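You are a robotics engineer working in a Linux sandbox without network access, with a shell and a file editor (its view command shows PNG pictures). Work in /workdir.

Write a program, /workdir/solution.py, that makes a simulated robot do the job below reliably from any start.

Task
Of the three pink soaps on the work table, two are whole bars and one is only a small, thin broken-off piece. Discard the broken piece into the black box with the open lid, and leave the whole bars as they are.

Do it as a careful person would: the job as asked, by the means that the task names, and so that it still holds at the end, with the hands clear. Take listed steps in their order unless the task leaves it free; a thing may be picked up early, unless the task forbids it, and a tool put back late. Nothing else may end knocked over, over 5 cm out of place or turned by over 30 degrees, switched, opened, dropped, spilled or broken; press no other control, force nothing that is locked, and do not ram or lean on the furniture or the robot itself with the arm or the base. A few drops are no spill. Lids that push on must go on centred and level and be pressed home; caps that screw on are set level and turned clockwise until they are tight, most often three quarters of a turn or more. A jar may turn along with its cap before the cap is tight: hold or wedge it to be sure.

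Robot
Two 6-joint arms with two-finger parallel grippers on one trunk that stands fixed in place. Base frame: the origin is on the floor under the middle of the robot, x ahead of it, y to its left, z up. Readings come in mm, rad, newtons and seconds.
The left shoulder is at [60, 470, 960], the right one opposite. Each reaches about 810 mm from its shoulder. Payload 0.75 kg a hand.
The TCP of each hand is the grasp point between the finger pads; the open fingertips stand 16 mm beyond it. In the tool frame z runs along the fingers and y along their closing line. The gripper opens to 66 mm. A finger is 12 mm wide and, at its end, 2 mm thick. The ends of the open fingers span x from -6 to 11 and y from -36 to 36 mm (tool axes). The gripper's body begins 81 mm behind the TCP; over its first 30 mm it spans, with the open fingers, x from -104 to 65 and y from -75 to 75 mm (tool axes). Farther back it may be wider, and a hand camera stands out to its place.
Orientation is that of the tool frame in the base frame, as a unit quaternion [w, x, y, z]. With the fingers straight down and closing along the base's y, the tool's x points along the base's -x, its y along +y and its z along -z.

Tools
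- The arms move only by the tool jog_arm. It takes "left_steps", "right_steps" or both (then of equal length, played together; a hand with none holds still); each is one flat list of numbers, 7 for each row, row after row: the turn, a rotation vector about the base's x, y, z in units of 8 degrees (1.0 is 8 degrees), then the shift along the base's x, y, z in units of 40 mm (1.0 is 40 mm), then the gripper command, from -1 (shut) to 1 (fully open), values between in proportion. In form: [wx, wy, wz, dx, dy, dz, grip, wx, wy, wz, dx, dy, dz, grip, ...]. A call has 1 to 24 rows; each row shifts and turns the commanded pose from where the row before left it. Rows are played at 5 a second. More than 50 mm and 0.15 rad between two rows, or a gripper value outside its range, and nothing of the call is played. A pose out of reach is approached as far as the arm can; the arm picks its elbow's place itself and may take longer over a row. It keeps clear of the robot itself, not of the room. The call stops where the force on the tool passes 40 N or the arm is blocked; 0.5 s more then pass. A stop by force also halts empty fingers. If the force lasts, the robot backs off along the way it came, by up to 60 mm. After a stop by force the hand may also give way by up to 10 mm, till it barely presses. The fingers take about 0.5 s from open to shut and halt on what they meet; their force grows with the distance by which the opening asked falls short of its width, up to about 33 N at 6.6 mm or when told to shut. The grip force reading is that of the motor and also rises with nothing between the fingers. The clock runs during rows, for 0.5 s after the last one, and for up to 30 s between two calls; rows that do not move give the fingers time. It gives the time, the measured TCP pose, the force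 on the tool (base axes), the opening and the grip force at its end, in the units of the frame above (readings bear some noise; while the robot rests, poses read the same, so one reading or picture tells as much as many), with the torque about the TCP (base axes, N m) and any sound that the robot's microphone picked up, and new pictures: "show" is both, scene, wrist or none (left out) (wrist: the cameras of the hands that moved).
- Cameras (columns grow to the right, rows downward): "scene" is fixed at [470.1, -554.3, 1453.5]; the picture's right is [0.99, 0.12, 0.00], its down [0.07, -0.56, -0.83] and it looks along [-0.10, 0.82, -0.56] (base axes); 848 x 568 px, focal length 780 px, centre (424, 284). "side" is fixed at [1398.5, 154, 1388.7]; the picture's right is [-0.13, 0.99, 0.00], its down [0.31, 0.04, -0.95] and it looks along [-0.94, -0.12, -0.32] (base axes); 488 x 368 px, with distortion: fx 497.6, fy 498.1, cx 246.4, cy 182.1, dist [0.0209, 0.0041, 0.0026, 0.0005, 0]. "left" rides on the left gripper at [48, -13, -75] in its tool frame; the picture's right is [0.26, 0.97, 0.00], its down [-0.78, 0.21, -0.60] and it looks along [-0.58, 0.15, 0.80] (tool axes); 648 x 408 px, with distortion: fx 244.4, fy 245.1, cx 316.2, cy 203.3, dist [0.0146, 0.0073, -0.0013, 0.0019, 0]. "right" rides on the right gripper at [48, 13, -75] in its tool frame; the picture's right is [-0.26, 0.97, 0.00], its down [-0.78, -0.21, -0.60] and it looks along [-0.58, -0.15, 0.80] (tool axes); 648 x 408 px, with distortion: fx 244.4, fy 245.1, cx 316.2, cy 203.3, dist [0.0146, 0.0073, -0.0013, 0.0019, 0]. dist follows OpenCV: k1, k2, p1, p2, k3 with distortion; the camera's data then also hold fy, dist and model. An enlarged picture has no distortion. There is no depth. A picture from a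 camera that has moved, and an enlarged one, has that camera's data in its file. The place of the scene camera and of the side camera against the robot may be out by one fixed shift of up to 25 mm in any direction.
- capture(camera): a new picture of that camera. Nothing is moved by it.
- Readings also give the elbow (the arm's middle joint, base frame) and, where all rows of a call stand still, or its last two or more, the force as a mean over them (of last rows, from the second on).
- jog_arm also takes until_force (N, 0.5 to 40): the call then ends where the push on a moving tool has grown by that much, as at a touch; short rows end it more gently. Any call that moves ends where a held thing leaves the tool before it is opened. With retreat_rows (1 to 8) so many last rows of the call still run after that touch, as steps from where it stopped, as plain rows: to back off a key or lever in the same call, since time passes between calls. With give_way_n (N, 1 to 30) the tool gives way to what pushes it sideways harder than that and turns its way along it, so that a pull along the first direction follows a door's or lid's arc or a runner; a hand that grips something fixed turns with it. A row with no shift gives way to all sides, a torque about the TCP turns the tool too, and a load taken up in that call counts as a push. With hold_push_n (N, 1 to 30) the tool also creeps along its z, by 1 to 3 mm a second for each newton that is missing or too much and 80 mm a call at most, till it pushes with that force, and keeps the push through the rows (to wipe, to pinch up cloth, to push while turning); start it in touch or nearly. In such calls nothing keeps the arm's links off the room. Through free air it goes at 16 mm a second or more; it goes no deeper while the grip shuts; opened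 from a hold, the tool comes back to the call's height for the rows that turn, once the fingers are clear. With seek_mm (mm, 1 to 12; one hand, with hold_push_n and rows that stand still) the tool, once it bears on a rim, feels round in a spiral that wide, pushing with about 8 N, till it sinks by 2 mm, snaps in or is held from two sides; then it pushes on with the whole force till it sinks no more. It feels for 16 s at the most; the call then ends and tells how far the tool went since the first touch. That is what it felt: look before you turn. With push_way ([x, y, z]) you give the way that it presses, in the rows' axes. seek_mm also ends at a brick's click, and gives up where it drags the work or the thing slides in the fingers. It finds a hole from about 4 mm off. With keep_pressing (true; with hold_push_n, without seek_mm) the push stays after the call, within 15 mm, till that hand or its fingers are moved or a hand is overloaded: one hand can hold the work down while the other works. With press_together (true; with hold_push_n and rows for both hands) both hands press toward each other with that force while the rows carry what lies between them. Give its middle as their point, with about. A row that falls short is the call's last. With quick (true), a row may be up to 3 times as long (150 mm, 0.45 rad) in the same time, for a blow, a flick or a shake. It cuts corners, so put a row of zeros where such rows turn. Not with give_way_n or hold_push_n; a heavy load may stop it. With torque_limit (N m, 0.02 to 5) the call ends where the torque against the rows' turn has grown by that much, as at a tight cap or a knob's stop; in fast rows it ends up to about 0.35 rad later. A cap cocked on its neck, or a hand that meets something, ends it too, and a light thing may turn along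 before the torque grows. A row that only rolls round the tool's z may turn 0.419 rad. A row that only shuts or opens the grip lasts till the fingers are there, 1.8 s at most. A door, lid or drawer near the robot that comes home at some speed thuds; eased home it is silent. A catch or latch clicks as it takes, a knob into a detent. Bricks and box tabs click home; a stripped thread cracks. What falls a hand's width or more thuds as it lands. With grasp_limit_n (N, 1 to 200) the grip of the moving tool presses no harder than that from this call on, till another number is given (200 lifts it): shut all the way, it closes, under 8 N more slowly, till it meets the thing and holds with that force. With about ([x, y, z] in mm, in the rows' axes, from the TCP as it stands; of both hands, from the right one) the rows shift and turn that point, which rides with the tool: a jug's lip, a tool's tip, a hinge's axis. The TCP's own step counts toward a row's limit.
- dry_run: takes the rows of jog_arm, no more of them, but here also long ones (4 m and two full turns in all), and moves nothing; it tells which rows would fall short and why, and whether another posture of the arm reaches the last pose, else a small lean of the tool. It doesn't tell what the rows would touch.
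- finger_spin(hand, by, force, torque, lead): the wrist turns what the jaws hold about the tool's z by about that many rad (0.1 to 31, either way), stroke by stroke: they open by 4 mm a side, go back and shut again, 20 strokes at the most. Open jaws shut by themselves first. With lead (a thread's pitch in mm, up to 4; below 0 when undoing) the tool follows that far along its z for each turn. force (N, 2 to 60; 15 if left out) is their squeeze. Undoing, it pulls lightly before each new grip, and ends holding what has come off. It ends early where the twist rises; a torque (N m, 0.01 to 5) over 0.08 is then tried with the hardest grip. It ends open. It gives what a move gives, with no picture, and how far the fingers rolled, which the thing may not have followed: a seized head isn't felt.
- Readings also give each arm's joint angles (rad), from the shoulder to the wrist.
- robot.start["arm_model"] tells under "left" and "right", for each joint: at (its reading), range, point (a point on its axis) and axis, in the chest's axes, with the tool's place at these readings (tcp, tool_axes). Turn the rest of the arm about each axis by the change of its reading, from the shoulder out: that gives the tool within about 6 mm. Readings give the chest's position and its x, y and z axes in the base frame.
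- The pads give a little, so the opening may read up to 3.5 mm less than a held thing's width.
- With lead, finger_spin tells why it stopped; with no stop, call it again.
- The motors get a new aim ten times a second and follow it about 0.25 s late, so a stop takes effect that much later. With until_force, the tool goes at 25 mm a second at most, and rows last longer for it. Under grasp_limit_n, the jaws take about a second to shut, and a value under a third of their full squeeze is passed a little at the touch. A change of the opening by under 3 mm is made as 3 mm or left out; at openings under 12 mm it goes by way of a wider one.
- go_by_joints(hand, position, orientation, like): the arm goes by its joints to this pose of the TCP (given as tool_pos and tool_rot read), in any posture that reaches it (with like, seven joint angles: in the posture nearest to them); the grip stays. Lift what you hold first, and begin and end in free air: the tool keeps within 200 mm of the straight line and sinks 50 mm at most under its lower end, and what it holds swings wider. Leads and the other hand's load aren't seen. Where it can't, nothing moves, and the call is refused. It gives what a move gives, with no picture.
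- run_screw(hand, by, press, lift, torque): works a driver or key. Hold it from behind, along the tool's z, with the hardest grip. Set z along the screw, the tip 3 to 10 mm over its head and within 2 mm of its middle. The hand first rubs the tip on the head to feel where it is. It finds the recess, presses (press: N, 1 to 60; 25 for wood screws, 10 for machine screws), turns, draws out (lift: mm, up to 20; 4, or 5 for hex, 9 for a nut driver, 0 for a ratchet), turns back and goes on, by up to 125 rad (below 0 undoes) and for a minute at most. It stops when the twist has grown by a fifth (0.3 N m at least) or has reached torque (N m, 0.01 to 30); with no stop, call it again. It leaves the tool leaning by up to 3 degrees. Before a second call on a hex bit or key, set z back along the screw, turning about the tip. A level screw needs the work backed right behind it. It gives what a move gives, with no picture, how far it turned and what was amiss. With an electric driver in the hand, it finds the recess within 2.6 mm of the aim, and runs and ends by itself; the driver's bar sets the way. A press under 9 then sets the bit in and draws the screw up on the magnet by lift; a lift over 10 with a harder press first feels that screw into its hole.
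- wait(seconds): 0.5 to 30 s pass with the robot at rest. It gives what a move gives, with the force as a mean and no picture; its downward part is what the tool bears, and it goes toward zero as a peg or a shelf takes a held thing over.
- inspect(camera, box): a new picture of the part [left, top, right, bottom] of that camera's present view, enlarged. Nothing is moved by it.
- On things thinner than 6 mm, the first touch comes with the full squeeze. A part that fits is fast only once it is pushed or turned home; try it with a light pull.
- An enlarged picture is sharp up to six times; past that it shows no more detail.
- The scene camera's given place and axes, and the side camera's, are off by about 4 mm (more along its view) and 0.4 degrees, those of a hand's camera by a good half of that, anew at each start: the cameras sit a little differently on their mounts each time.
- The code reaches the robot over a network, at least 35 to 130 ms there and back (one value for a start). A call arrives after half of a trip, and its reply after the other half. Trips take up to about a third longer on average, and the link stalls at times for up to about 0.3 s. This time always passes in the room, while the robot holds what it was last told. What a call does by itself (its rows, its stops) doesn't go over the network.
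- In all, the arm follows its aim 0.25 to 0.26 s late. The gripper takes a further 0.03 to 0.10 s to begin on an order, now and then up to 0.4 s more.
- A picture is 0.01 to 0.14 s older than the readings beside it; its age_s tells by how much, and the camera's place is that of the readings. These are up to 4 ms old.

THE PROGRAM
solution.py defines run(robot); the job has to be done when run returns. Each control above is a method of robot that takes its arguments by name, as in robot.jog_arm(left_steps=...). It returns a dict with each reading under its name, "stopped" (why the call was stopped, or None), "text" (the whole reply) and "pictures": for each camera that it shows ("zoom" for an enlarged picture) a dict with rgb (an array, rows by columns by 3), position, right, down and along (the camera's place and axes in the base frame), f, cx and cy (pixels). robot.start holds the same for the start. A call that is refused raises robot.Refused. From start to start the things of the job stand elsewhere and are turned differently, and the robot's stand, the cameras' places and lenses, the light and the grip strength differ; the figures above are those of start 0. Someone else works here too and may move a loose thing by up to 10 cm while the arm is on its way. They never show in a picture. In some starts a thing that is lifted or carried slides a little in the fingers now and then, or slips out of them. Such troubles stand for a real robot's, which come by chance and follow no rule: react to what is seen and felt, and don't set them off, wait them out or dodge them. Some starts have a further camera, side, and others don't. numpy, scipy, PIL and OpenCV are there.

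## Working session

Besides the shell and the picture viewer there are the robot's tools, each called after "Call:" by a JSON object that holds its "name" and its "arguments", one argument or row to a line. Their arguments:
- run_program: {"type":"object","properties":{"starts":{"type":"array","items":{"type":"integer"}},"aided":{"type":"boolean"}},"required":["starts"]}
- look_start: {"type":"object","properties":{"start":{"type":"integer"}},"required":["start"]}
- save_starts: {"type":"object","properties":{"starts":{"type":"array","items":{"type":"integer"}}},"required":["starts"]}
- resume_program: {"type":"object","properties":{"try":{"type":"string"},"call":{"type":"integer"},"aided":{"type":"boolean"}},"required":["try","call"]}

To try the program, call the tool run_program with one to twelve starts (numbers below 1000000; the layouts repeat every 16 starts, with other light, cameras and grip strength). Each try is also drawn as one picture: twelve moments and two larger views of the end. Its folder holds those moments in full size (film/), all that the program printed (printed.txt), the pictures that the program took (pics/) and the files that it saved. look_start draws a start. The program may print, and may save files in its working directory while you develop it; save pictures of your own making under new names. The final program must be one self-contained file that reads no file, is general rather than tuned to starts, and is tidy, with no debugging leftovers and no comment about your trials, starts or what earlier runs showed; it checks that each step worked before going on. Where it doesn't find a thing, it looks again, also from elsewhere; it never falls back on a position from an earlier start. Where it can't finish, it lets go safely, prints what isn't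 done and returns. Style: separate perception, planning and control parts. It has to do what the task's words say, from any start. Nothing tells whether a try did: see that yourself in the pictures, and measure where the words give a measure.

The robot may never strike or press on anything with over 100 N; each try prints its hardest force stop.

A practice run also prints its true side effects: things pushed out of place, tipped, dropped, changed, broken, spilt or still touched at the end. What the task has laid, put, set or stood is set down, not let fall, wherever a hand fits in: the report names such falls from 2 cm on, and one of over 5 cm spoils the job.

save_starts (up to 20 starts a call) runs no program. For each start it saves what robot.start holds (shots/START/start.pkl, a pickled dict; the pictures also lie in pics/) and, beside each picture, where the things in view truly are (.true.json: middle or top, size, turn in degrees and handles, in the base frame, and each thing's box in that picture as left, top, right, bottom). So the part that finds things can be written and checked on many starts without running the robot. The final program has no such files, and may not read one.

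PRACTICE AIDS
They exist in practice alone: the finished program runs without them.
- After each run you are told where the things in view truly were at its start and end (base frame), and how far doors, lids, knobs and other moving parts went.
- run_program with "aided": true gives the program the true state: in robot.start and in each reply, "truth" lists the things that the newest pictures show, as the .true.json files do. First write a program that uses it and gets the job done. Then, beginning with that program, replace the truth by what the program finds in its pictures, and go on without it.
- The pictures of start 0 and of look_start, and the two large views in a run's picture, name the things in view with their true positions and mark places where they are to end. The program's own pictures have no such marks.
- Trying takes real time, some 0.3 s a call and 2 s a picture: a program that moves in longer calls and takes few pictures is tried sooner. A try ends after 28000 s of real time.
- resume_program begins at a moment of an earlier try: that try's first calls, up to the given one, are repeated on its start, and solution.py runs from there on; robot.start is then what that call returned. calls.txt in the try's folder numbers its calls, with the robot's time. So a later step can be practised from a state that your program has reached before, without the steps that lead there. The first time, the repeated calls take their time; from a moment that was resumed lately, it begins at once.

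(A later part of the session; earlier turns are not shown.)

Call:
{"name": "run_program", "arguments": {
  "starts": [1,2,3,4,5,6],
  "aided": true
}}

```text
start 1: the program ran to its end; ended at 117 s after 56 calls; force stops 0; side effects: none; picture: runs/008_start1/film.png
truly, at the start (base frame, mm): soap end middle [504.0, 0.0, 847.0], turned 19.0 degrees; cotton pad box middle [523.0, -99.0, 891.0], turned 23.0 degrees; cotton pad box lid middle [514.0, -78.0, 984.0], turned to 80.0 degrees (shut 0.0, open 80.0); soap bar middle [400.0, -70.0, 858.0], turned 160.0 degrees; soap bar middle [400.0, 180.0, 858.0], turned 90.0 degrees; sewing machine crank middle [630.0, 217.0, 1040.0], turned to -0.0 degrees (shut 0.0, open 360.0); sewing machine stitch length dial middle [570.0, 285.0, 950.0], turned to 0.0 degrees (shut 0.0, open 120.0); linen napkin middle [519.0, -429.0, 852.0], its own corners [[659.0, -558.0, 853.0], [649.0, -298.0, 853.0], [386.0, -304.0, 853.0], [396.0, -564.0, 853.0]], 100% lying open
truly, at the end (base frame, mm): soap end middle [520.0, -91.0, 851.0], turned -173.0 degrees; cotton pad box middle [523.0, -98.0, 891.0], turned 23.0 degrees; soap bar middle [400.0, 180.0, 858.0], turned 90.0 degrees; sewing machine stitch length dial middle [570.0, 285.0, 950.0], turned to 0.0 degrees (shut 0.0, open 120.0); cotton pad box lid middle [514.0, -78.0, 984.0], turned to 80.0 degrees (shut 0.0, open 80.0); sewing machine crank middle [630.0, 217.0, 1040.0], turned to -0.0 degrees (shut 0.0, open 360.0); soap bar middle [400.0, -70.0, 858.0], turned 160.0 degrees; linen napkin middle [519.0, -429.0, 852.0], its own corners [[659.0, -558.0, 853.0], [649.0, -298.0, 853.0], [386.0, -304.0, 853.0], [396.0, -564.0, 853.0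]], 100% lying open; presser foot middle [634.0, 536.0, 1060.0], slid to 0.0 (shut 0.0, open 25.0); needle bar middle [612.0, 536.0, 955.0], slid to 0.0 (shut 0.0, open 22.0)
truly, parts that move: cotton pad box lid turns from 0 (shut) to 80 (open) degrees: 80 at the start, 80 to 80 on the way, 80 at the end; sewing machine crank turns from 0 (shut) to 360 (open) degrees: -0 at the start, -0 to -0 on the way, -0 at the end; sewing machine stitch length dial turns from 0 (shut) to 120 (open) degrees: 0 at the start, 0 to 0 on the way, 0 at the end; presser foot slides from 0 (shut) to 25 (open) mm: 0 at the start, 0 to 0 on the way, 0 at the end; needle bar slides from 0 (shut) to 22 (open) mm: 0 at the start, 0 to 0 on the way, 0 at the end; work table notions top drawer slides from 0 (shut) to 350 (open) mm: 0 at the start, 0 to 0 on the way, 0 at the end
[117 s] Done: the broken piece lies in the box.

start 2: the program ran to its end; ended at 171 s after 96 calls; force stops 0; side effects: soap end is still touched; picture: runs/008_start2/film.png
truly, at the start (base frame, mm): soap end middle [438.0, 92.0, 847.0], turned 127.0 degrees; cotton pad box middle [571.0, 100.0, 891.0], turned -118.0 degrees; soap bar middle [450.0, 180.0, 858.0], turned 90.0 degrees; soap bar middle [450.0, -70.0, 858.0], turned 160.0 degrees; cotton pad box lid middle [591.0, 89.0, 984.0], turned to 80.0 degrees (shut 0.0, open 80.0); sewing machine stitch length dial middle [620.0, 285.0, 950.0], turned to 0.0 degrees (shut 0.0, open 120.0); sewing machine crank middle [680.0, 217.0, 1040.0], turned to -0.0 degrees (shut 0.0, open 360.0)
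truly, at the end (base frame, mm): soap end middle [249.0, 312.0, 1114.0], turned -126.0 degrees; cotton pad box middle [552.0, 80.0, 891.0], turned -119.0 degrees; soap bar middle [450.0, 180.0, 858.0], turned 90.0 degrees; linen napkin middle [569.0, -429.0, 852.0], its own corners [[709.0, -558.0, 853.0], [699.0, -298.0, 853.0], [436.0, -304.0, 853.0], [446.0, -564.0, 853.0]], 100% lying open; soap bar middle [450.0, -70.0, 858.0], turned 160.0 degrees; sewing machine stitch length dial middle [620.0, 285.0, 950.0], turned to 0.0 degrees (shut 0.0, open 120.0); cotton pad box lid middle [572.0, 69.0, 984.0], turned to 79.9 degrees (shut 0.0, open 80.0); sewing machine crank middle [680.0, 217.0, 1040.0], turned to -0.0 degrees (shut 0.0, open 360.0); thread spool middle [420.0, 620.0, 865.0], turned 90.0 degrees
truly, parts that move: cotton pad box lid turns from 0 (shut) to 80 (open) degrees: 80 at the start, 79.9 to 80 on the way, 79.9 at the end; sewing machine stitch length dial turns from 0 (shut) to 120 (open) degrees: 0 at the start, 0 to 0 on the way, 0 at the end; sewing machine crank turns from 0 (shut) to 360 (open) degrees: -0 at the start, -0 to -0 on the way, -0 at the end; work table notions top drawer slides from 0 (shut) to 350 (open) mm: 0 at the start, 0 to 0 on the way, 0 at the end; presser foot slides from 0 (shut) to 25 (open) mm: 0 at the start, 0 to 0 on the way, 0 at the end; needle bar slides from 0 (shut) to 22 (open) mm: 0 at the start, 0 to 0 on the way, 0 at the end
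[86 s] Setback: the left hand did not get to its place.
[120 s] Setback: there is less room than was planned for.
[141 s] Setback: the box is no longer where it was.
[170 s] ", line 1486, in run
    _run0(robot)
    ~~~~~^^^^^^^
  File "solution.py", line 1415, in run
    Job(robot).run()
    ~~~~~~~~~~~~~~^^
  File "solution.py", line 1403, in run
    done = self.work()
  File "solution.py", line 1380, in work
    self.survey()
    ~~~~~~~~~~~^^
  File "solution.py", line 1274, in survey
    self.search(table_top(45), lambda: len(self.world.things) == len(SHAPES), 4)
    ~~~~~~~~~~~^^^^^^^^^^^^^^^^^^^^^^^^^^^^^^^^^^^^^^^^^^^^^^^^^^^^^^^^^^^^^^^^^
  File "solution.py", line 1266, in search
    self.look("scene", hand, thorough=True)
    ~~~~~~~~~^^^^^^^^^^^^^^^^^^^^^^^^^^^^^^
  File "solution.py", line 1244, in look
    self.take_in(pictures, thorough)
    ~~~~~~~~~~~~^^^^^^^^^^^^^^^^^^^^
  File "solution.py", line 1232, in take_in
    load, sight = fit_load(views[hand], self.held.load, self.world.rng)
                           ~~~~~^^^^^^
KeyError: 'left'

start 3: the program ran to its end; ended at 104 s after 61 calls; force stops 0; side effects: none; picture: runs/008_start3/film.png
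truly, at the start (base frame, mm): soap end middle [408.0, 116.0, 847.0], turned 47.0 degrees; cotton pad box middle [618.0, 159.0, 891.0], turned 15.0 degrees; soap bar middle [450.0, 230.0, 858.0], turned 90.0 degrees; cotton pad box lid middle [612.0, 181.0, 984.0], turned to 80.0 degrees (shut 0.0, open 80.0); soap bar middle [450.0, -20.0, 858.0], turned 160.0 degrees; sewing machine stitch length dial middle [620.0, 335.0, 950.0], turned to 0.0 degrees (shut 0.0, open 120.0); sewing machine crank middle [680.0, 267.0, 1040.0], turned to -0.0 degrees (shut 0.0, open 360.0); linen napkin middle [569.0, -379.0, 852.0], its own corners [[709.0, -508.0, 853.0], [699.0, -248.0, 853.0], [436.0, -254.0, 853.0], [446.0, -514.0, 853.0]], 100% lying open
truly, at the end (base frame, mm): soap end middle [597.0, 147.0, 851.0], turned -169.0 degrees; cotton pad box middle [617.0, 159.0, 891.0], turned 15.0 degrees; soap bar middle [450.0, 230.0, 858.0], turned 90.0 degrees; cotton pad box lid middle [612.0, 181.0, 984.0], turned to 80.0 degrees (shut 0.0, open 80.0); sewing machine stitch length dial middle [620.0, 335.0, 950.0], turned to 0.0 degrees (shut 0.0, open 120.0); linen napkin middle [569.0, -379.0, 852.0], its own corners [[709.0, -508.0, 853.0], [699.0, -248.0, 853.0], [436.0, -254.0, 853.0], [446.0, -514.0, 853.0]], 100% lying open; sewing machine crank middle [680.0, 267.0, 1040.0], turned to -0.0 degrees (shut 0.0, open 360.0); soap bar middle [450.0, -20.0, 858.0], turned 160.0 degrees
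truly, parts that move: cotton pad box lid turns from 0 (shut) to 80 (open) degrees: 80 at the start, 80 to 80 on the way, 80 at the end; sewing machine stitch length dial turns from 0 (shut) to 120 (open) degrees: 0 at the start, 0 to 0 on the way, 0 at the end; sewing machine crank turns from 0 (shut) to 360 (open) degrees: -0 at the start, -0 to -0 on the way, -0 at the end; work table notions top drawer slides from 0 (shut) to 350 (open) mm: 0 at the start, 0 to 0 on the way, 0 at the end; presser foot slides from 0 (shut) to 25 (open) mm: 0 at the start, 0 to 0 on the way, 0 at the end; needle bar slides from 0 (shut) to 22 (open) mm: 0 at the start, 0 to 0 on the way, 0 at the end
[36 s] Setback: the piece is no longer where it was.
[104 s] Done: the broken piece lies in the box.

start 4: the program ran to its end; ended at 114 s after 62 calls; force stops 0; side effects: none; picture: runs/008_start4/film.png
truly, at the start (base frame, mm): soap end middle [559.0, 101.0, 847.0], turned 55.0 degrees; cotton pad box middle [605.0, -91.0, 891.0], turned -74.0 degrees; soap bar middle [450.0, -70.0, 858.0], turned 160.0 degrees; soap bar middle [450.0, 180.0, 858.0], turned 90.0 degrees; cotton pad box lid middle [627.0, -85.0, 984.0], turned to 80.0 degrees (shut 0.0, open 80.0); sewing machine crank middle [680.0, 217.0, 1040.0], turned to -0.0 degrees (shut 0.0, open 360.0); sewing machine stitch length dial middle [620.0, 285.0, 950.0], turned to 0.0 degrees (shut 0.0, open 120.0)
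truly, at the end (base frame, mm): soap end middle [609.0, -82.0, 851.0], turned 65.0 degrees; cotton pad box middle [603.0, -88.0, 891.0], turned -75.0 degrees; soap bar middle [450.0, 180.0, 858.0], turned 90.0 degrees; sewing machine stitch length dial middle [620.0, 285.0, 950.0], turned to 0.0 degrees (shut 0.0, open 120.0); soap bar middle [450.0, -70.0, 858.0], turned 160.0 degrees; sewing machine crank middle [680.0, 217.0, 1040.0], turned to -0.0 degrees (shut 0.0, open 360.0); linen napkin middle [569.0, -429.0, 852.0], its own corners [[709.0, -558.0, 853.0], [699.0, -298.0, 853.0], [436.0, -304.0, 853.0], [446.0, -564.0, 853.0]], 100% lying open
truly, parts that move: cotton pad box lid turns from 0 (shut) to 80 (open) degrees: 80 at the start, 80 to 80 on the way, 80 at the end; sewing machine crank turns from 0 (shut) to 360 (open) degrees: -0 at the start, -0 to -0 on the way, -0 at the end; sewing machine stitch length dial turns from 0 (shut) to 120 (open) degrees: 0 at the start, 0 to 0 on the way, 0 at the end; work table notions top drawer slides from 0 (shut) to 350 (open) mm: 0 at the start, 0 to 0 on the way, 0 at the end; needle bar slides from 0 (shut) to 22 (open) mm: 0 at the start, 0 to 0 on the way, 0 at the end; presser foot slides from 0 (shut) to 25 (open) mm: 0 at the start, 0 to 0 on the way, 0 at the end
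[114 s] Done: the broken piece lies in the box.

start 5: the program ran to its end; ended at 130 s after 66 calls; force stops 0; side effects: none; picture: runs/008_start5/film.png
truly, at the start (base frame, mm): soap end middle [366.0, 25.0, 847.0], turned 21.0 degrees; cotton pad box middle [562.0, -22.0, 891.0], turned 155.0 degrees; soap bar middle [400.0, 130.0, 858.0], turned 90.0 degrees; soap bar middle [400.0, -120.0, 858.0], turned 160.0 degrees; cotton pad box lid middle [552.0, -43.0, 984.0], turned to 80.0 degrees (shut 0.0, open 80.0); sewing machine stitch length dial middle [570.0, 235.0, 950.0], turned to 0.0 degrees (shut 0.0, open 120.0); sewing machine crank middle [630.0, 167.0, 1040.0], turned to -0.0 degrees (shut 0.0, open 360.0)
truly, at the end (base frame, mm): soap end middle [573.0, -22.0, 851.0], turned 27.0 degrees; cotton pad box middle [565.0, -23.0, 891.0], turned 153.0 degrees; soap bar middle [400.0, 130.0, 858.0], turned 90.0 degrees; sewing machine stitch length dial middle [570.0, 235.0, 950.0], turned to 0.0 degrees (shut 0.0, open 120.0); soap bar middle [400.0, -120.0, 858.0], turned 160.0 degrees; thread spool middle [370.0, 570.0, 865.0], turned 90.0 degrees; sewing machine crank middle [630.0, 167.0, 1040.0], turned to -0.0 degrees (shut 0.0, open 360.0); presser foot middle [634.0, 486.0, 1060.0], slid to 0.0 (shut 0.0, open 25.0); needle bar middle [612.0, 486.0, 955.0], slid to 0.0 (shut 0.0, open 22.0); cotton pad box lid middle [554.0, -44.0, 984.0], turned to 80.0 degrees (shut 0.0, open 80.0); thread spool middle [370.0, 625.0, 865.0], turned 90.0 degrees; linen napkin middle [519.0, -479.0, 852.0], its own corners [[659.0, -608.0, 853.0], [649.0, -348.0, 853.0], [386.0, -354.0, 853.0], [396.0, -614.0, 853.0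]], 100% lying open
truly, parts that move: cotton pad box lid turns from 0 (shut) to 80 (open) degrees: 80 at the start, 80 to 80 on the way, 80 at the end; sewing machine stitch length dial turns from 0 (shut) to 120 (open) degrees: 0 at the start, 0 to 0 on the way, 0 at the end; sewing machine crank turns from 0 (shut) to 360 (open) degrees: -0 at the start, -0 to -0 on the way, -0 at the end; presser foot slides from 0 (shut) to 25 (open) mm: 0 at the start, 0 to 0 on the way, 0 at the end; needle bar slides from 0 (shut) to 22 (open) mm: 0 at the start, 0 to 0 on the way, 0 at the end; work table notions top drawer slides from 0 (shut) to 350 (open) mm: 0 at the start, 0 to 0 on the way, 0 at the end
[43 s] Setback: the piece is no longer where it was.
[130 s] Done: the broken piece lies in the box.

start 6: the program ran to its end; ended at 120 s after 54 calls; force stops 0; side effects: none; picture: runs/008_start6/film.png
truly, at the start (base frame, mm): soap end middle [496.0, 205.0, 847.0], turned -152.0 degrees; cotton pad box middle [563.0, 25.0, 891.0], turned 25.0 degrees; soap bar middle [400.0, 30.0, 858.0], turned 160.0 degrees; soap bar middle [400.0, 280.0, 858.0], turned 90.0 degrees; cotton pad box lid middle [553.0, 46.0, 984.0], turned to 80.0 degrees (shut 0.0, open 80.0); sewing machine crank middle [630.0, 317.0, 1040.0], turned to -0.0 degrees (shut 0.0, open 360.0); sewing machine stitch length dial middle [570.0, 385.0, 950.0], turned to 0.0 degrees (shut 0.0, open 120.0)
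truly, at the end (base frame, mm): soap end middle [583.0, 17.0, 868.0], turned 24.0 degrees; cotton pad box middle [563.0, 25.0, 891.0], turned 25.0 degrees; soap bar middle [400.0, 280.0, 858.0], turned 90.0 degrees; sewing machine stitch length dial middle [570.0, 385.0, 950.0], turned to 0.0 degrees (shut 0.0, open 120.0); sewing machine crank middle [630.0, 317.0, 1040.0], turned to -0.0 degrees (shut 0.0, open 360.0); linen napkin middle [519.0, -329.0, 852.0], its own corners [[659.0, -458.0, 853.0], [649.0, -198.0, 853.0], [386.0, -204.0, 853.0], [396.0, -464.0, 853.0]], 100% lying open; cotton pad box lid middle [554.0, 46.0, 984.0], turned to 80.0 degrees (shut 0.0, open 80.0); soap bar middle [400.0, 30.0, 858.0], turned 160.0 degrees
truly, parts that move: cotton pad box lid turns from 0 (shut) to 80 (open) degrees: 80 at the start, 80 to 80 on the way, 80 at the end; sewing machine crank turns from 0 (shut) to 360 (open) degrees: -0 at the start, -0 to -0 on the way, -0 at the end; sewing machine stitch length dial turns from 0 (shut) to 120 (open) degrees: 0 at the start, 0 to 0 on the way, 0 at the end; work table notions top drawer slides from 0 (shut) to 350 (open) mm: 0 at the start, 0 to 0 on the way, 0 at the end; needle bar slides from 0 (shut) to 22 (open) mm: 0 at the start, 0 to 0 on the way, 0 at the end
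[120 s] Done: the broken piece lies in the box.
```

```bash
cd /workdir && ls && ls runs && cat runs/008_start2/notes.txt && cat runs/008_start2/printed.txt | tail -40
```

```text
__pycache__
dev
pics
runs
shots
solution.py
src
start0
002_start0
003_start0
004_start0
004_start12
004_start5
005_start12
006_start7
007_start0
007_start13
008_start1
008_start2
008_start3
008_start4
008_start5
008_start6
   0.0 look 0 ss T 2.4s new ['bar 1', 'box', 'piece', 'machine'] gone [] pe:0.39/0.73 bx:-0.29/0.89 me:0.00/0.36 doubt 
   0.0 look 0 srls T 4.8s new ['machine', 'bar 2'] gone [] pe:0.39/0.00/0.00/0.73 bx:-0.32/0.22/0.34/0.91 me:0.00/0.00/0.11/0.47 doubt 8.3 7.9 8.4 8.3
   0.0 route 0.0s left True len 105 clr 40.00
   9.7 route 0.0s right True len 246 clr 40.00
  13.4 look 1 sslr T 7.9s new ['piece'] gone [] pe:-0.14/0.79/0.88/0.78 bx:-0.31/0.91/0.53/0.38 me:0.00/0.47/0.15/0.33 doubt 5.6 5.9 6.7 6.7
  13.4 grasp 0.9s left cost 0.35 open 51 tilt 15 cam up rel [-6.4  0.1 18.7] str 0.86 clr 12.01
  13.4 grasp 0.5s right cost 1.35 open 51 tilt 43 cam down rel [-9.7 -0.4 18.9] str 0.91 clr 18.57
  13.4 release 4.8s left cost 0.97 open 31 tilt 46 cam down rel [  2.2 -15.8 121.8] str 0.80 clr 13.37
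  13.4 release 1.8s right cost 2.92 open 31 tilt 76 cam up rel [ 30.3 -17.7 121.6] str 0.93 clr 9.62
  13.4 choose 8.0s left 1.33 direct
  31.2 set_opening 0.0s left 51.00 51.00
  31.2 route 0.0s left True len 370 clr 40.00
  36.9 look 2 sl - 1.4s new ['box', 'bar 2'] gone [] pe:-0.15/0.93 bx:0.58/-0.10 me:0.00/0.00 doubt 1.7 3.0
  40.1 settle 0.0s True miss [ 0.3 -1.6  0.6 -0.4 -0.2  0.6] F [-8.8 11.8  0.2]
  40.9 look 3 sl - 0.4s new [] gone [] pe:-0.14/0.93 bx:0.59/-0.12 me:0.00/0.00 doubt 1.4 2.6
  44.6 settle 0.0s True miss [-0.8 -0.3  1.3 -0.   0.2 -0.2] F [-4.6  5.7  1.9]
  45.5 look 4 sl - 0.3s new [] gone [] pe:-0.13/0.95 bx:0.61/-0.04 me:0.00/0.00 doubt 0.9 2.3
  47.5 settle 0.0s True miss [ 1.1 -0.1  0.2 -0.3 -0.3 -0.2] F [ 1.4 -2.9  4.6]
  48.5 look 5 sl - 0.2s new [] gone [] pe:-0.11/0.91 bx:0.58/0.00 me:0.00/0.00 doubt 0.7 2.2
  50.2 settle 0.0s True miss [-0.4 -0.2 -0.7  0.  -0.2  0.2] F [ 2.2 -5.3  5.1]
  51.0 look 6 sl - 0.2s new [] gone [] pe:-0.04/0.66 bx:0.59/0.00 me:0.00/0.00 doubt 0.6 2.2
  51.0 settle 0.0s False miss [-0.1 -0.4  0.2  0.1 -0.3 -0.3] F [ 3.2 -5.3  4.2]
  52.9 set_opening 0.0s left 0.00 30.00
  55.7 load [ 2.3  1.4 13.6] turned [-1.1  2.1  0.1] sight 0.58
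  55.7 look 7 sl - 0.1s new [] gone ['piece'] bx:0.58/-0.08 me:0.00/0.00 doubt 2.3
  55.7 route 0.0s left True len 153 clr 32.78
  64.7 load [10.3 -0.5 14.3] turned [ 1.2  1.  -1.9] sight 0.67
  64.7 look 8 sl - 0.1s new [] gone [] bx:0.58/-0.07 me:0.00/0.00 doubt 3.8
  66.4 settle 0.0s True miss [ 0.9 -0.3  3.8 -0.4 -0.6  0. ] F [ 5.5 -5.6 -4.8]
  67.2 load [10.1 -0.3 15.3] turned [ 0.  -0.   0.8] sight 0.66
  67.2 look 9 sl - 0.1s new [] gone [] bx:0.57/-0.12 me:0.00/0.00 doubt 3.9
  71.1 settle 0.0s True miss [-1.5  0.3 -0.   0.4  0.3 -0.3] F [-10.6   9.2  -0.1]
  71.9 load [12.7 -0.2 15.4] turned [0.1 0.4 0.4] sight 0.68
  71.9 look 10 sl - 0.1s new [] gone [] bx:0.30/-0.08 me:0.00/0.00 doubt 3.9
  73.7 settle 0.0s True miss [ 0.7 -1.9 -1.3  0.1  0.1  0.2] F [-15.1  12.9  -1.3]
  74.5 load [12.4 -0.6 16. ] turned [ 0.2 -0.6 -0.4] sight 0.68
  74.5 look 11 sl - 0.1s new [] gone [] bx:-0.01/-0.06 me:0.00/0.00 doubt 3.5
  77.4 settle 0.0s True miss [ -2.3   0.9 -12.1   0.5   0.7  -0.2] F [-5.   7.6  6.5]
  78.2 load [12.4 -0.5 15.9] turned [0.  0.5 0.3] sight 0.71
  78.2 look 12 sl - 0.9s new [] gone [] bx:-0.13/-0.03 me:0.00/0.00 doubt 3.5
  82.0 settle 0.0s True miss [ -1.4   0.1 -12.4   0.8   0.4  -0. ] F [-3.3  3.7 11.6]
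  82.8 load [12.5 -0.5 15.7] turned [0.4 1.3 0.2] sight 0.71
  82.8 look 13 sl - 0.9s new [] gone [] bx:-0.17/-0.04 me:0.00/0.00 doubt 3.6
  86.5 settle 0.0s True miss [ -0.3   1.  -11.8   0.6   0.6  -0.2] F [-7.6  9.2 16.1]
  86.5 PRINT Setback: the left hand did not get to its place.
  89.8 load [17.2 -0.7 16.6] turned [-0.   0.8 -0.4] sight 0.75
  89.8 look 14 sl T 1.5s new ['bar 1', 'box'] gone [] bx:0.19/0.08 me:0.00/0.00 doubt 3.7
  89.8 release 5.1s left cost 1.08 open 32 tilt 48 cam down rel [ -1.6  -9.3 126.1] str 0.85 clr 13.57
  89.8 route 0.0s left True len 38 clr 39.63
  98.7 load [17.3 -0.6 17.5] turned [-0.3 -1.9 -0.5] sight 0.77
  98.7 look 15 sl - 0.2s new [] gone [] bx:0.20/-0.05 me:0.00/0.00 doubt 3.9
 100.4 settle 0.0s True miss [-2.9  0.6 -4.7  0.5  0.3  0.1] F [-0.2  0.4  5.5]
 101.2 load [17.4 -0.4 17.5] turned [-0.4 -0.3 -0.3] sight 0.75
 101.2 look 16 sl - 0.1s new [] gone [] bx:0.19/-0.06 me:0.00/0.00 doubt 3.9
 104.9 settle 0.0s True miss [-0.1  2.  -0.4  0.2  0.2  0.2] F [-16.3  13.   -3.1]
 105.8 load [17.1 -0.3 18.1] turned [-0.3  2.5  0.2] sight 0.77
 105.8 look 17 sl - 0.1s new [] gone [] bx:0.06/0.25 me:0.00/0.00 doubt 1.6
 109.2 settle 0.0s True miss [-0.5  0.6 -0.3  0.3  0.2 -0.2] F [ 1.9 -1.4  6.1]
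 110.0 load [16.  -0.  19.2] turned [-0.4  4.8 -1. ] sight 0.75
 110.0 look 18 sl - 0.2s new [] gone [] bx:0.07/0.22 me:0.00/0.00 doubt 0.9
 111.7 settle 0.0s True miss [-0.8  0.7 -1.9 -0.3  0.3 -0.1] F [ 1.5 -1.9  5.6]
 112.6 load [10.9 -0.1 18.8] turned [-0.2 27.4 -1.3] sight 0.62
 112.6 look 19 sl - 0.1s new [] gone [] bx:0.14/0.21 me:0.00/0.00 doubt 0.6
 119.3 settle 0.0s True miss [-0.9  1.3  1.9  0.  -0.1  0.1] F [ 10.8 -12.9  -3.3]
 120.1 load [ 5.3 -0.1 17. ] turned [-0.4 21.1 -1.1] sight 0.64
 120.1 look 20 sl - 0.2s new [] gone [] bx:0.18/0.21 me:0.00/0.00 doubt 0.5
 120.1 PRINT Setback: there is less room than was planned for.
 123.2 load [19.1 -0.2 20.3] turned [ -0.4 -14.   -0.2] sight 0.71
 123.2 look 21 sl T 1.4s new [] gone [] bx:-0.27/0.04 me:0.00/0.00 doubt 1.4
 123.2 release 5.3s left cost 1.18 open 32 tilt 35 cam up rel [ -4.1 -39.  131.8] str 0.89 clr 13.68
 123.2 route 0.0s left True len 30 clr 38.07
 140.8 load [17.7  1.  17.7] turned [ -0.2 -16.8   2. ] sight 0.73
 140.8 look 22 sl - 1.3s new [] gone ['box'] me:0.00/0.00 doubt 
 140.8 PRINT Setback: the box is no longer where it was.
 145.3 load [18.   1.1 18.3] turned [  0.4 -10.7   0.8] sight 0.79
 145.3 look 23 sl T 1.5s new [] gone [] me:0.00/0.00 doubt 
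 148.9 route 0.2s left True len 317 clr 40.00
 159.7 load [18.5  0.  20.7] turned [ 1.1 -5.2  0.5] sight 0.78
 159.7 look 24 sslr T 5.0s new ['bar 1', 'machine', 'bar 2', 'box'] gone [] bx:-0.27/0.92/0.28/0.43 me:0.00/0.54/0.00/0.33 doubt 5.8 5.8
 159.7 viewpoint 0.4s left 86 3.58 [ 255.6  186.  1162.9]
 159.7 viewpoint 0.3s right 86 3.45 [ 372.4 -326.9 1138.9]
 159.7 route 0.0s right True len 108 clr 40.00
 170.5 PRINT ", line 1486, in run
    _run0(robot)
    ~~~~~^^^^^^^
  File "solution.py", line 1415, in run
    Job(robot).run()
    ~~~~~~~~~~~~~~^^
  File "solution.py", line 1403, in run
    done = self.work()
  File "solution.py", line 1380, in work
    self.survey()
    ~~~~~~~~~~~^^
  File "solution.py", line 1274, in survey
    self.search(table_top(45), lambda: len(self.world.things) == len(SHAPES), 4)
    ~~~~~~~~~~~^^^^^^^^^^^^^^^^^^^^^^^^^^^^^^^^^^^^^^^^^^^^^^^^^^^^^^^^^^^^^^^^^
  File "solution.py", line 1266, in search
    self.look("scene", hand, thorough=True)
    ~~~~~~~~~^^^^^^^^^^^^^^^^^^^^^^^^^^^^^^
  File "solution.py", line 1244, in look
    self.take_in(pictures, thorough)
    ~~~~~~~~~~~~^^^^^^^^^^^^^^^^^^^^
  File "solution.py", line 1232, in take_in
    load, sight = fit_load(views[hand], self.held.load, self.world.rng)
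                           ~~~~~^^^^^^
KeyError: 'left'

[86 s] Setback: the left hand did not get to its place.
[120 s] Setback: there is less room than was planned for.
[141 s] Setback: the box is no longer where it was.
[170 s] ", line 1486, in run
    _run0(robot)
    ~~~~~^^^^^^^
  File "solution.py", line 1415, in run
    Job(robot).run()
    ~~~~~~~~~~~~~~^^
  File "solution.py", line 1403, in run
    done = self.work()
  File "solution.py", line 1380, in work
    self.survey()
    ~~~~~~~~~~~^^
  File "solution.py", line 1274, in survey
    self.search(table_top(45), lambda: len(self.world.things) == len(SHAPES), 4)
    ~~~~~~~~~~~^^^^^^^^^^^^^^^^^^^^^^^^^^^^^^^^^^^^^^^^^^^^^^^^^^^^^^^^^^^^^^^^^
  File "solution.py", line 1266, in search
    self.look("scene", hand, thorough=True)
    ~~~~~~~~~^^^^^^^^^^^^^^^^^^^^^^^^^^^^^^
  File "solution.py", line 1244, in look
    self.take_in(pictures, thorough)
    ~~~~~~~~~~~~^^^^^^^^^^^^^^^^^^^^
  File "solution.py", line 1232, in take_in
    load, sight = fit_load(views[hand], self.held.load, self.world.rng)
                           ~~~~~^^^^^^
KeyError: 'left'
```

```bash
cd /workdir && cat src/a_geom.py
```

```text
"""Pick the broken-off piece of soap from the work table and discard it into the open black box.

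Parts of this file: geometry (sizes of the things and of the hand), perception (outlines of
known shapes fitted to the pictures), planning (reach and clearance), control (moves that are
corrected by what the hand camera sees) and the job itself.  Lengths are in mm, angles in rad.
"""
import itertools
from copy import copy
from dataclasses import dataclass, replace

import cv2
import numpy as np
from scipy.linalg import block_diag
from scipy.spatial.transform import Rotation

# ======================================================================================
# Geometry
# ======================================================================================

TABLE_Z = 840.0
UP = np.array([0.0, 0.0, 1.0])
HANDS = ("left", "right")


def other_hand(hand):
    return HANDS[1 - HANDS.index(hand)]


def turn(rotvec):
    return Rotation.from_rotvec(rotvec).as_matrix()


def rotvec_of(matrix):
    return Rotation.from_matrix(matrix).as_rotvec()


def unit(v):
    return v / np.linalg.norm(v, axis=-1, keepdims=True)


def ramp(value, zero, one):
    return np.clip((value - zero) / (one - zero), 0.0, 1.0)


@dataclass(frozen=True)
class Pose:
    """A frame: its origin p and its axes as the columns of R.  Both may be stacks."""
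    p: np.ndarray
    R: np.ndarray

    def __getitem__(self, index):
        return Pose(self.p[index], self.R[index])

    def apply(self, points):
        return points @ np.swapaxes(self.R, -1, -2) + self.p[..., None, :]

    def local(self, points):
        return (points - self.p) @ self.R

    def shifted(self, shift):
        return Pose(self.p + shift, self.R)

    def backed(self, distance):
        """The pose drawn back along its own z."""
        return self.shifted(-distance * self.R[..., 2])

    def then(self, inner):
        """A pose that is given in this frame, in the outer frame."""
        return Pose(self.p + self.R @ inner.p, self.R @ inner.R)

    def inverse(self):
        return Pose(-self.p @ self.R, self.R.T)

    def relative(self, other):
        """Another pose in this frame."""
        return self.inverse().then(other)

    def step_to(self, other):
        """The shift and the turn, as six numbers in the outer frame, that lead to another pose."""
        return np.concatenate([other.p - self.p, rotvec_of(other.R @ np.swapaxes(self.R, -1, -2))], axis=-1)

    def stepped(self, step):
        return Pose(self.p + step[..., :3], turn(step[..., 3:]) @ self.R)

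    def line_to(self, other):
        """Poses along the straight way to another pose."""
        return self.stepped(np.linspace(0, 1, 200)[:, None] * self.step_to(other))


@dataclass(frozen=True)
class Block:
    """An oriented cuboid."""
    centre: np.ndarray
    half: np.ndarray
    R: np.ndarray

    @staticmethod
    def spanning(xs, ys, zs):
        low, high = np.array([xs, ys, zs], float).T
        return Block((low + high) / 2, (high - low) / 2, np.eye(3))

    def placed(self, pose):
        return Block(pose.p + pose.R @ self.centre, self.half, pose.R @ self.R)

    def corners(self):
        return self.centre + (np.array(list(itertools.product((-1, 1), repeat=3))) * self.half) @ self.R.T

    def distance(self, points):
        """Signed distance of points from the surface."""
        q = np.abs((points - self.centre) @ self.R) - self.half
        return np.linalg.norm(np.maximum(q, 0), axis=-1) + np.minimum(q.max(axis=-1), 0)

    def crossing(self, origin, rays):
        """Where rays enter and leave, the axis of the face that they enter, and the cosine against it."""
        origin, rays = (origin - self.centre) @ self.R, rays @ self.R + 1e-12
        near, far = ((sign * np.sign(rays) * self.half - origin) / rays for sign in (-1, 1))
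        face = near.argmax(axis=-1)
        return near.max(axis=-1), far.min(axis=-1), face, np.abs(np.take_along_axis(rays, face[..., None], -1))[..., 0]


def rounded_slab(size, corner, edge):
    """Vertices of a slab that stands on z = 0, with round corners and round upper and lower edges."""
    vertices = []
    for rise, inset in ((0, 1), (0.3, 0.3), (1, 0)):
        for angle in np.radians([0, 30, 60, 90]):
            radius = corner - inset * edge
            x = size[0] / 2 - corner + radius * np.cos(angle)
            y = size[1] / 2 - corner + radius * np.sin(angle)
            vertices += itertools.product((-x, x), (-y, y), (rise * edge, size[2] - rise * edge))
    return np.unique(np.round(vertices, 3), axis=0)


@dataclass(frozen=True, eq=False)
class Shape:
    """A kind of thing in its own frame, whose origin lies on the table."""
    name: str
    colour: str        # the colour map in which it stands out
    hulls: tuple       # vertices of the convex parts that make its outline
    blocks: tuple      # what the hand has to keep clear of
    core: np.ndarray   # a point well inside it
    yaws: np.ndarray   # the turns at which it is looked for


def soap_shape(name, size, corner, edge):
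    x, y, z = size
    return Shape(name, "pink", (rounded_slab(size, corner, edge),),
                 (Block.spanning((-x / 2, x / 2), (-y / 2, y / 2), (0, z)),),
                 np.array([0, 0, z / 2]), np.radians(np.arange(0, 180, 15)))


PIECE_SIZE = np.array([46.0, 31.0, 14.0])
PIECE = soap_shape("piece", PIECE_SIZE, 12.0, 3.5)
HELD_PIECE = replace(PIECE, colour="held")
BAR = soap_shape("bar", (76.0, 54.0, 36.0), 5.0, 5.0)

# The box has its hinge on its +y side; the open lid leans a little over the mouth.
BOX_SIZE = np.array([88.0, 70.0, 102.0])
BOX_WALL = 3.0
BOX_MOUTH = BOX_SIZE[:2] / 2 - BOX_WALL      # half its length and width
BOX_BODY = Block.spanning((-44, 44), (-35, 35), (0, 102))
BOX_LID = Block.spanning((-44, 44), (-68.5, 1.5), (-9, 1)).placed(
    Pose(np.array([0, 32.7, 111.0]), turn([-np.radians(80), 0, 0])))
LID_FACE = ((102, 109, 178), (32, 24, 12))      # heights, and the y of the lid's inner face at them
BOX_WALLS = (Block.spanning((-44, -41), (-35, 35), (0, 102)), Block.spanning((41, 44), (-35, 35), (0, 102)),
             Block.spanning((-44, 44), (-35, -32), (0, 102)), Block.spanning((-44, 44), (32, 35), (0, 102)))
BOX = Shape("box", "dark", (rounded_slab(BOX_SIZE, 2.0, 1.0), BOX_LID.corners()), BOX_WALLS + (BOX_LID,),
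            np.array([0, 0, 60.0]), np.radians(np.arange(0, 360, 12)))

# The sewing machine, from the point under its wheel: only ever an obstacle.
MACHINE = Shape("machine", "green",
                (Block.spanning((-95, 95), (-12, 380), (12, 22)).corners(),
                 rounded_slab((72, 72, 230), 35.0, 10.0) + (0, 55, 5),
                 Block.spanning((-25, 25), (55, 360), (175, 225)).corners()),
                (Block.spanning((-110, 110), (-35, 400), (0, 24)), Block.spanning((-58, 45), (12, 100), (0, 240)),
                 Block.spanning((-66, 66), (-18, 12), (134, 266)), Block.spanning((40, 70), (-85, 0), (185, 215)),
                 Block.spanning((-45, 45), (55, 400), (0, 290))),
                np.array([-70, 15, 22.0]), np.radians([-5, 0, 5]))

# The hand in the tool frame.  A finger's rows: z, x from, x to, and y from, y to outside its pad.
FINGERTIP = 16.0
FULL_OPENING = 66.0
LINK_RADIUS = 42.0
FINGER_SECTIONS = np.array([[16, -5, 8, 0, 2], [-10, -13, 15, 2, 15], [-35, -22, 21, 4, 25],
                            [-55, -30, 30, 6, 28], [-64, -28, 28, 7, 28], [-76, -21, 21, 7, 28]], float)
HAND_BLOCKS = (Block.spanning((-22, 24), (-77, 77), (-107, -76)),
               Block.spanning((-116, -62), (-26, 26), (-143, -98)),
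               Block.spanning((-62, 33), (-32, 32), (-180, -90)))
HAND_CAMERA = {"left": Block.spanning((24, 66), (-26, -2), (-97, -72)),
               "right": Block.spanning((24, 66), (2, 26), (-97, -72))}


def finger_points(opening, side, sections=FINGER_SECTIONS):
    return np.array([(x, side * (opening / 2 + y), z) for z, x0, x1, y0, y1 in sections
                     for x in (x0, x1) for y in (y0, y1)])


def tool_pose(reading, hand):
    w, x, y, z = reading[hand + "_tool_rot"]
    return Pose(np.array(reading[hand + "_tool_pos"], float), Rotation.from_quat([x, y, z, w]).as_matrix())


class Kinematics:
    """One arm.  Its joints: waist, upper arm and forearm from the vertical, forearm roll, wrist bend, spin."""

    def __init__(self, start, hand):
        model = start["arm_model"][hand]
        points = np.array(model["point"]) @ np.array(start["chest axes"]) + start["chest position"]
        self.shoulder = points[1]
        self.upper, self.fore = (np.linalg.norm(points[b] - points[a]) for a, b in ((1, 3), (3, 5)))
        self.tool = np.linalg.norm(np.array(model["tcp"]) - model["point"][5])
        upper_arm, outward = points[3] - points[1], unit((points[5] - points[1])[:2])
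        crank = np.arctan2(upper_arm[:2] @ outward, upper_arm[2]) - model["at"][1]
        ranges = np.array(model["range"])
        self.low = np.array([ranges[0, 0], ranges[1, 0] + crank, 0, ranges[4, 0], 0.15, ranges[6, 0]])
        self.high = np.array([ranges[0, 1], ranges[1, 1] + crank, np.pi, ranges[4, 1], ranges[5, 1], ranges[6, 1]])

    def wrist(self, pose):
        return pose.p - self.tool * pose.R[..., 2]

    def stretch(self, pose):
        """How far the wrist is from the shoulder, as a share of the straight arm."""
        return np.linalg.norm(self.wrist(pose) - self.shoulder, axis=-1) / (self.upper + self.fore)

    def joints(self, pose):
        x, y, z = np.moveaxis(self.wrist(pose) - self.shoulder, -1, 0)
        span, slope = np.sqrt(x * x + y * y + z * z), np.arctan2(np.hypot(x, y), z)

        def corner(near, far):
            return np.arccos(np.clip((span ** 2 + near ** 2 - far ** 2) / (2 * span * near), -1, 1))

        waist, fore = np.arctan2(y, x), slope + corner(self.fore, self.upper)
        W = np.swapaxes(self._turns("ZY", waist, fore), -1, -2) @ pose.R
        return np.stack([waist, slope - corner(self.upper, self.fore), fore,
                         np.arctan2(W[..., 1, 2], W[..., 0, 2]), np.arccos(np.clip(W[..., 2, 2], -1, 1)),
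                         np.arctan2(W[..., 2, 1], -W[..., 2, 0])], axis=-1)

    @staticmethod
    def _turns(axes, *angles):
        return Rotation.from_euler(axes, np.stack(angles, axis=-1)).as_matrix()

    def elbow(self, q):
        return self.shoulder + self.upper * self._turns("ZY", q[..., 0], q[..., 1])[..., 2]

    def pose(self, q):
        forearm = self._turns("ZY", q[..., 0], q[..., 2])
        R = forearm @ self._turns("ZYZ", q[..., 3], q[..., 4], q[..., 5])
        return Pose(self.elbow(q) + self.fore * forearm[..., 2] + self.tool * R[..., 2], R)

    def slack(self, q):
        """The angle left to the nearest end of a joint's travel."""
        return np.minimum(q - self.low, self.high - q).min(axis=-1)

    def jacobian(self, pose):
        """Shift (rows 0 to 2) and turn (rows 3 to 5) of the tool for a turn of each joint."""
        q, wrist = self.joints(pose), self.wrist(pose)
        elbow, across = self.elbow(q), np.array([-np.sin(q[0]), np.cos(q[0]), 0])
        forearm, fingers = unit(wrist - elbow), pose.R[:, 2]
        axes = np.array([UP, across, across, forearm, unit(np.cross(forearm, fingers)), fingers])
        pivots = np.array([self.shoulder, self.shoulder, elbow, wrist, wrist, wrist])
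        return np.vstack([np.cross(axes, pose.p - pivots).T, axes.T])
```

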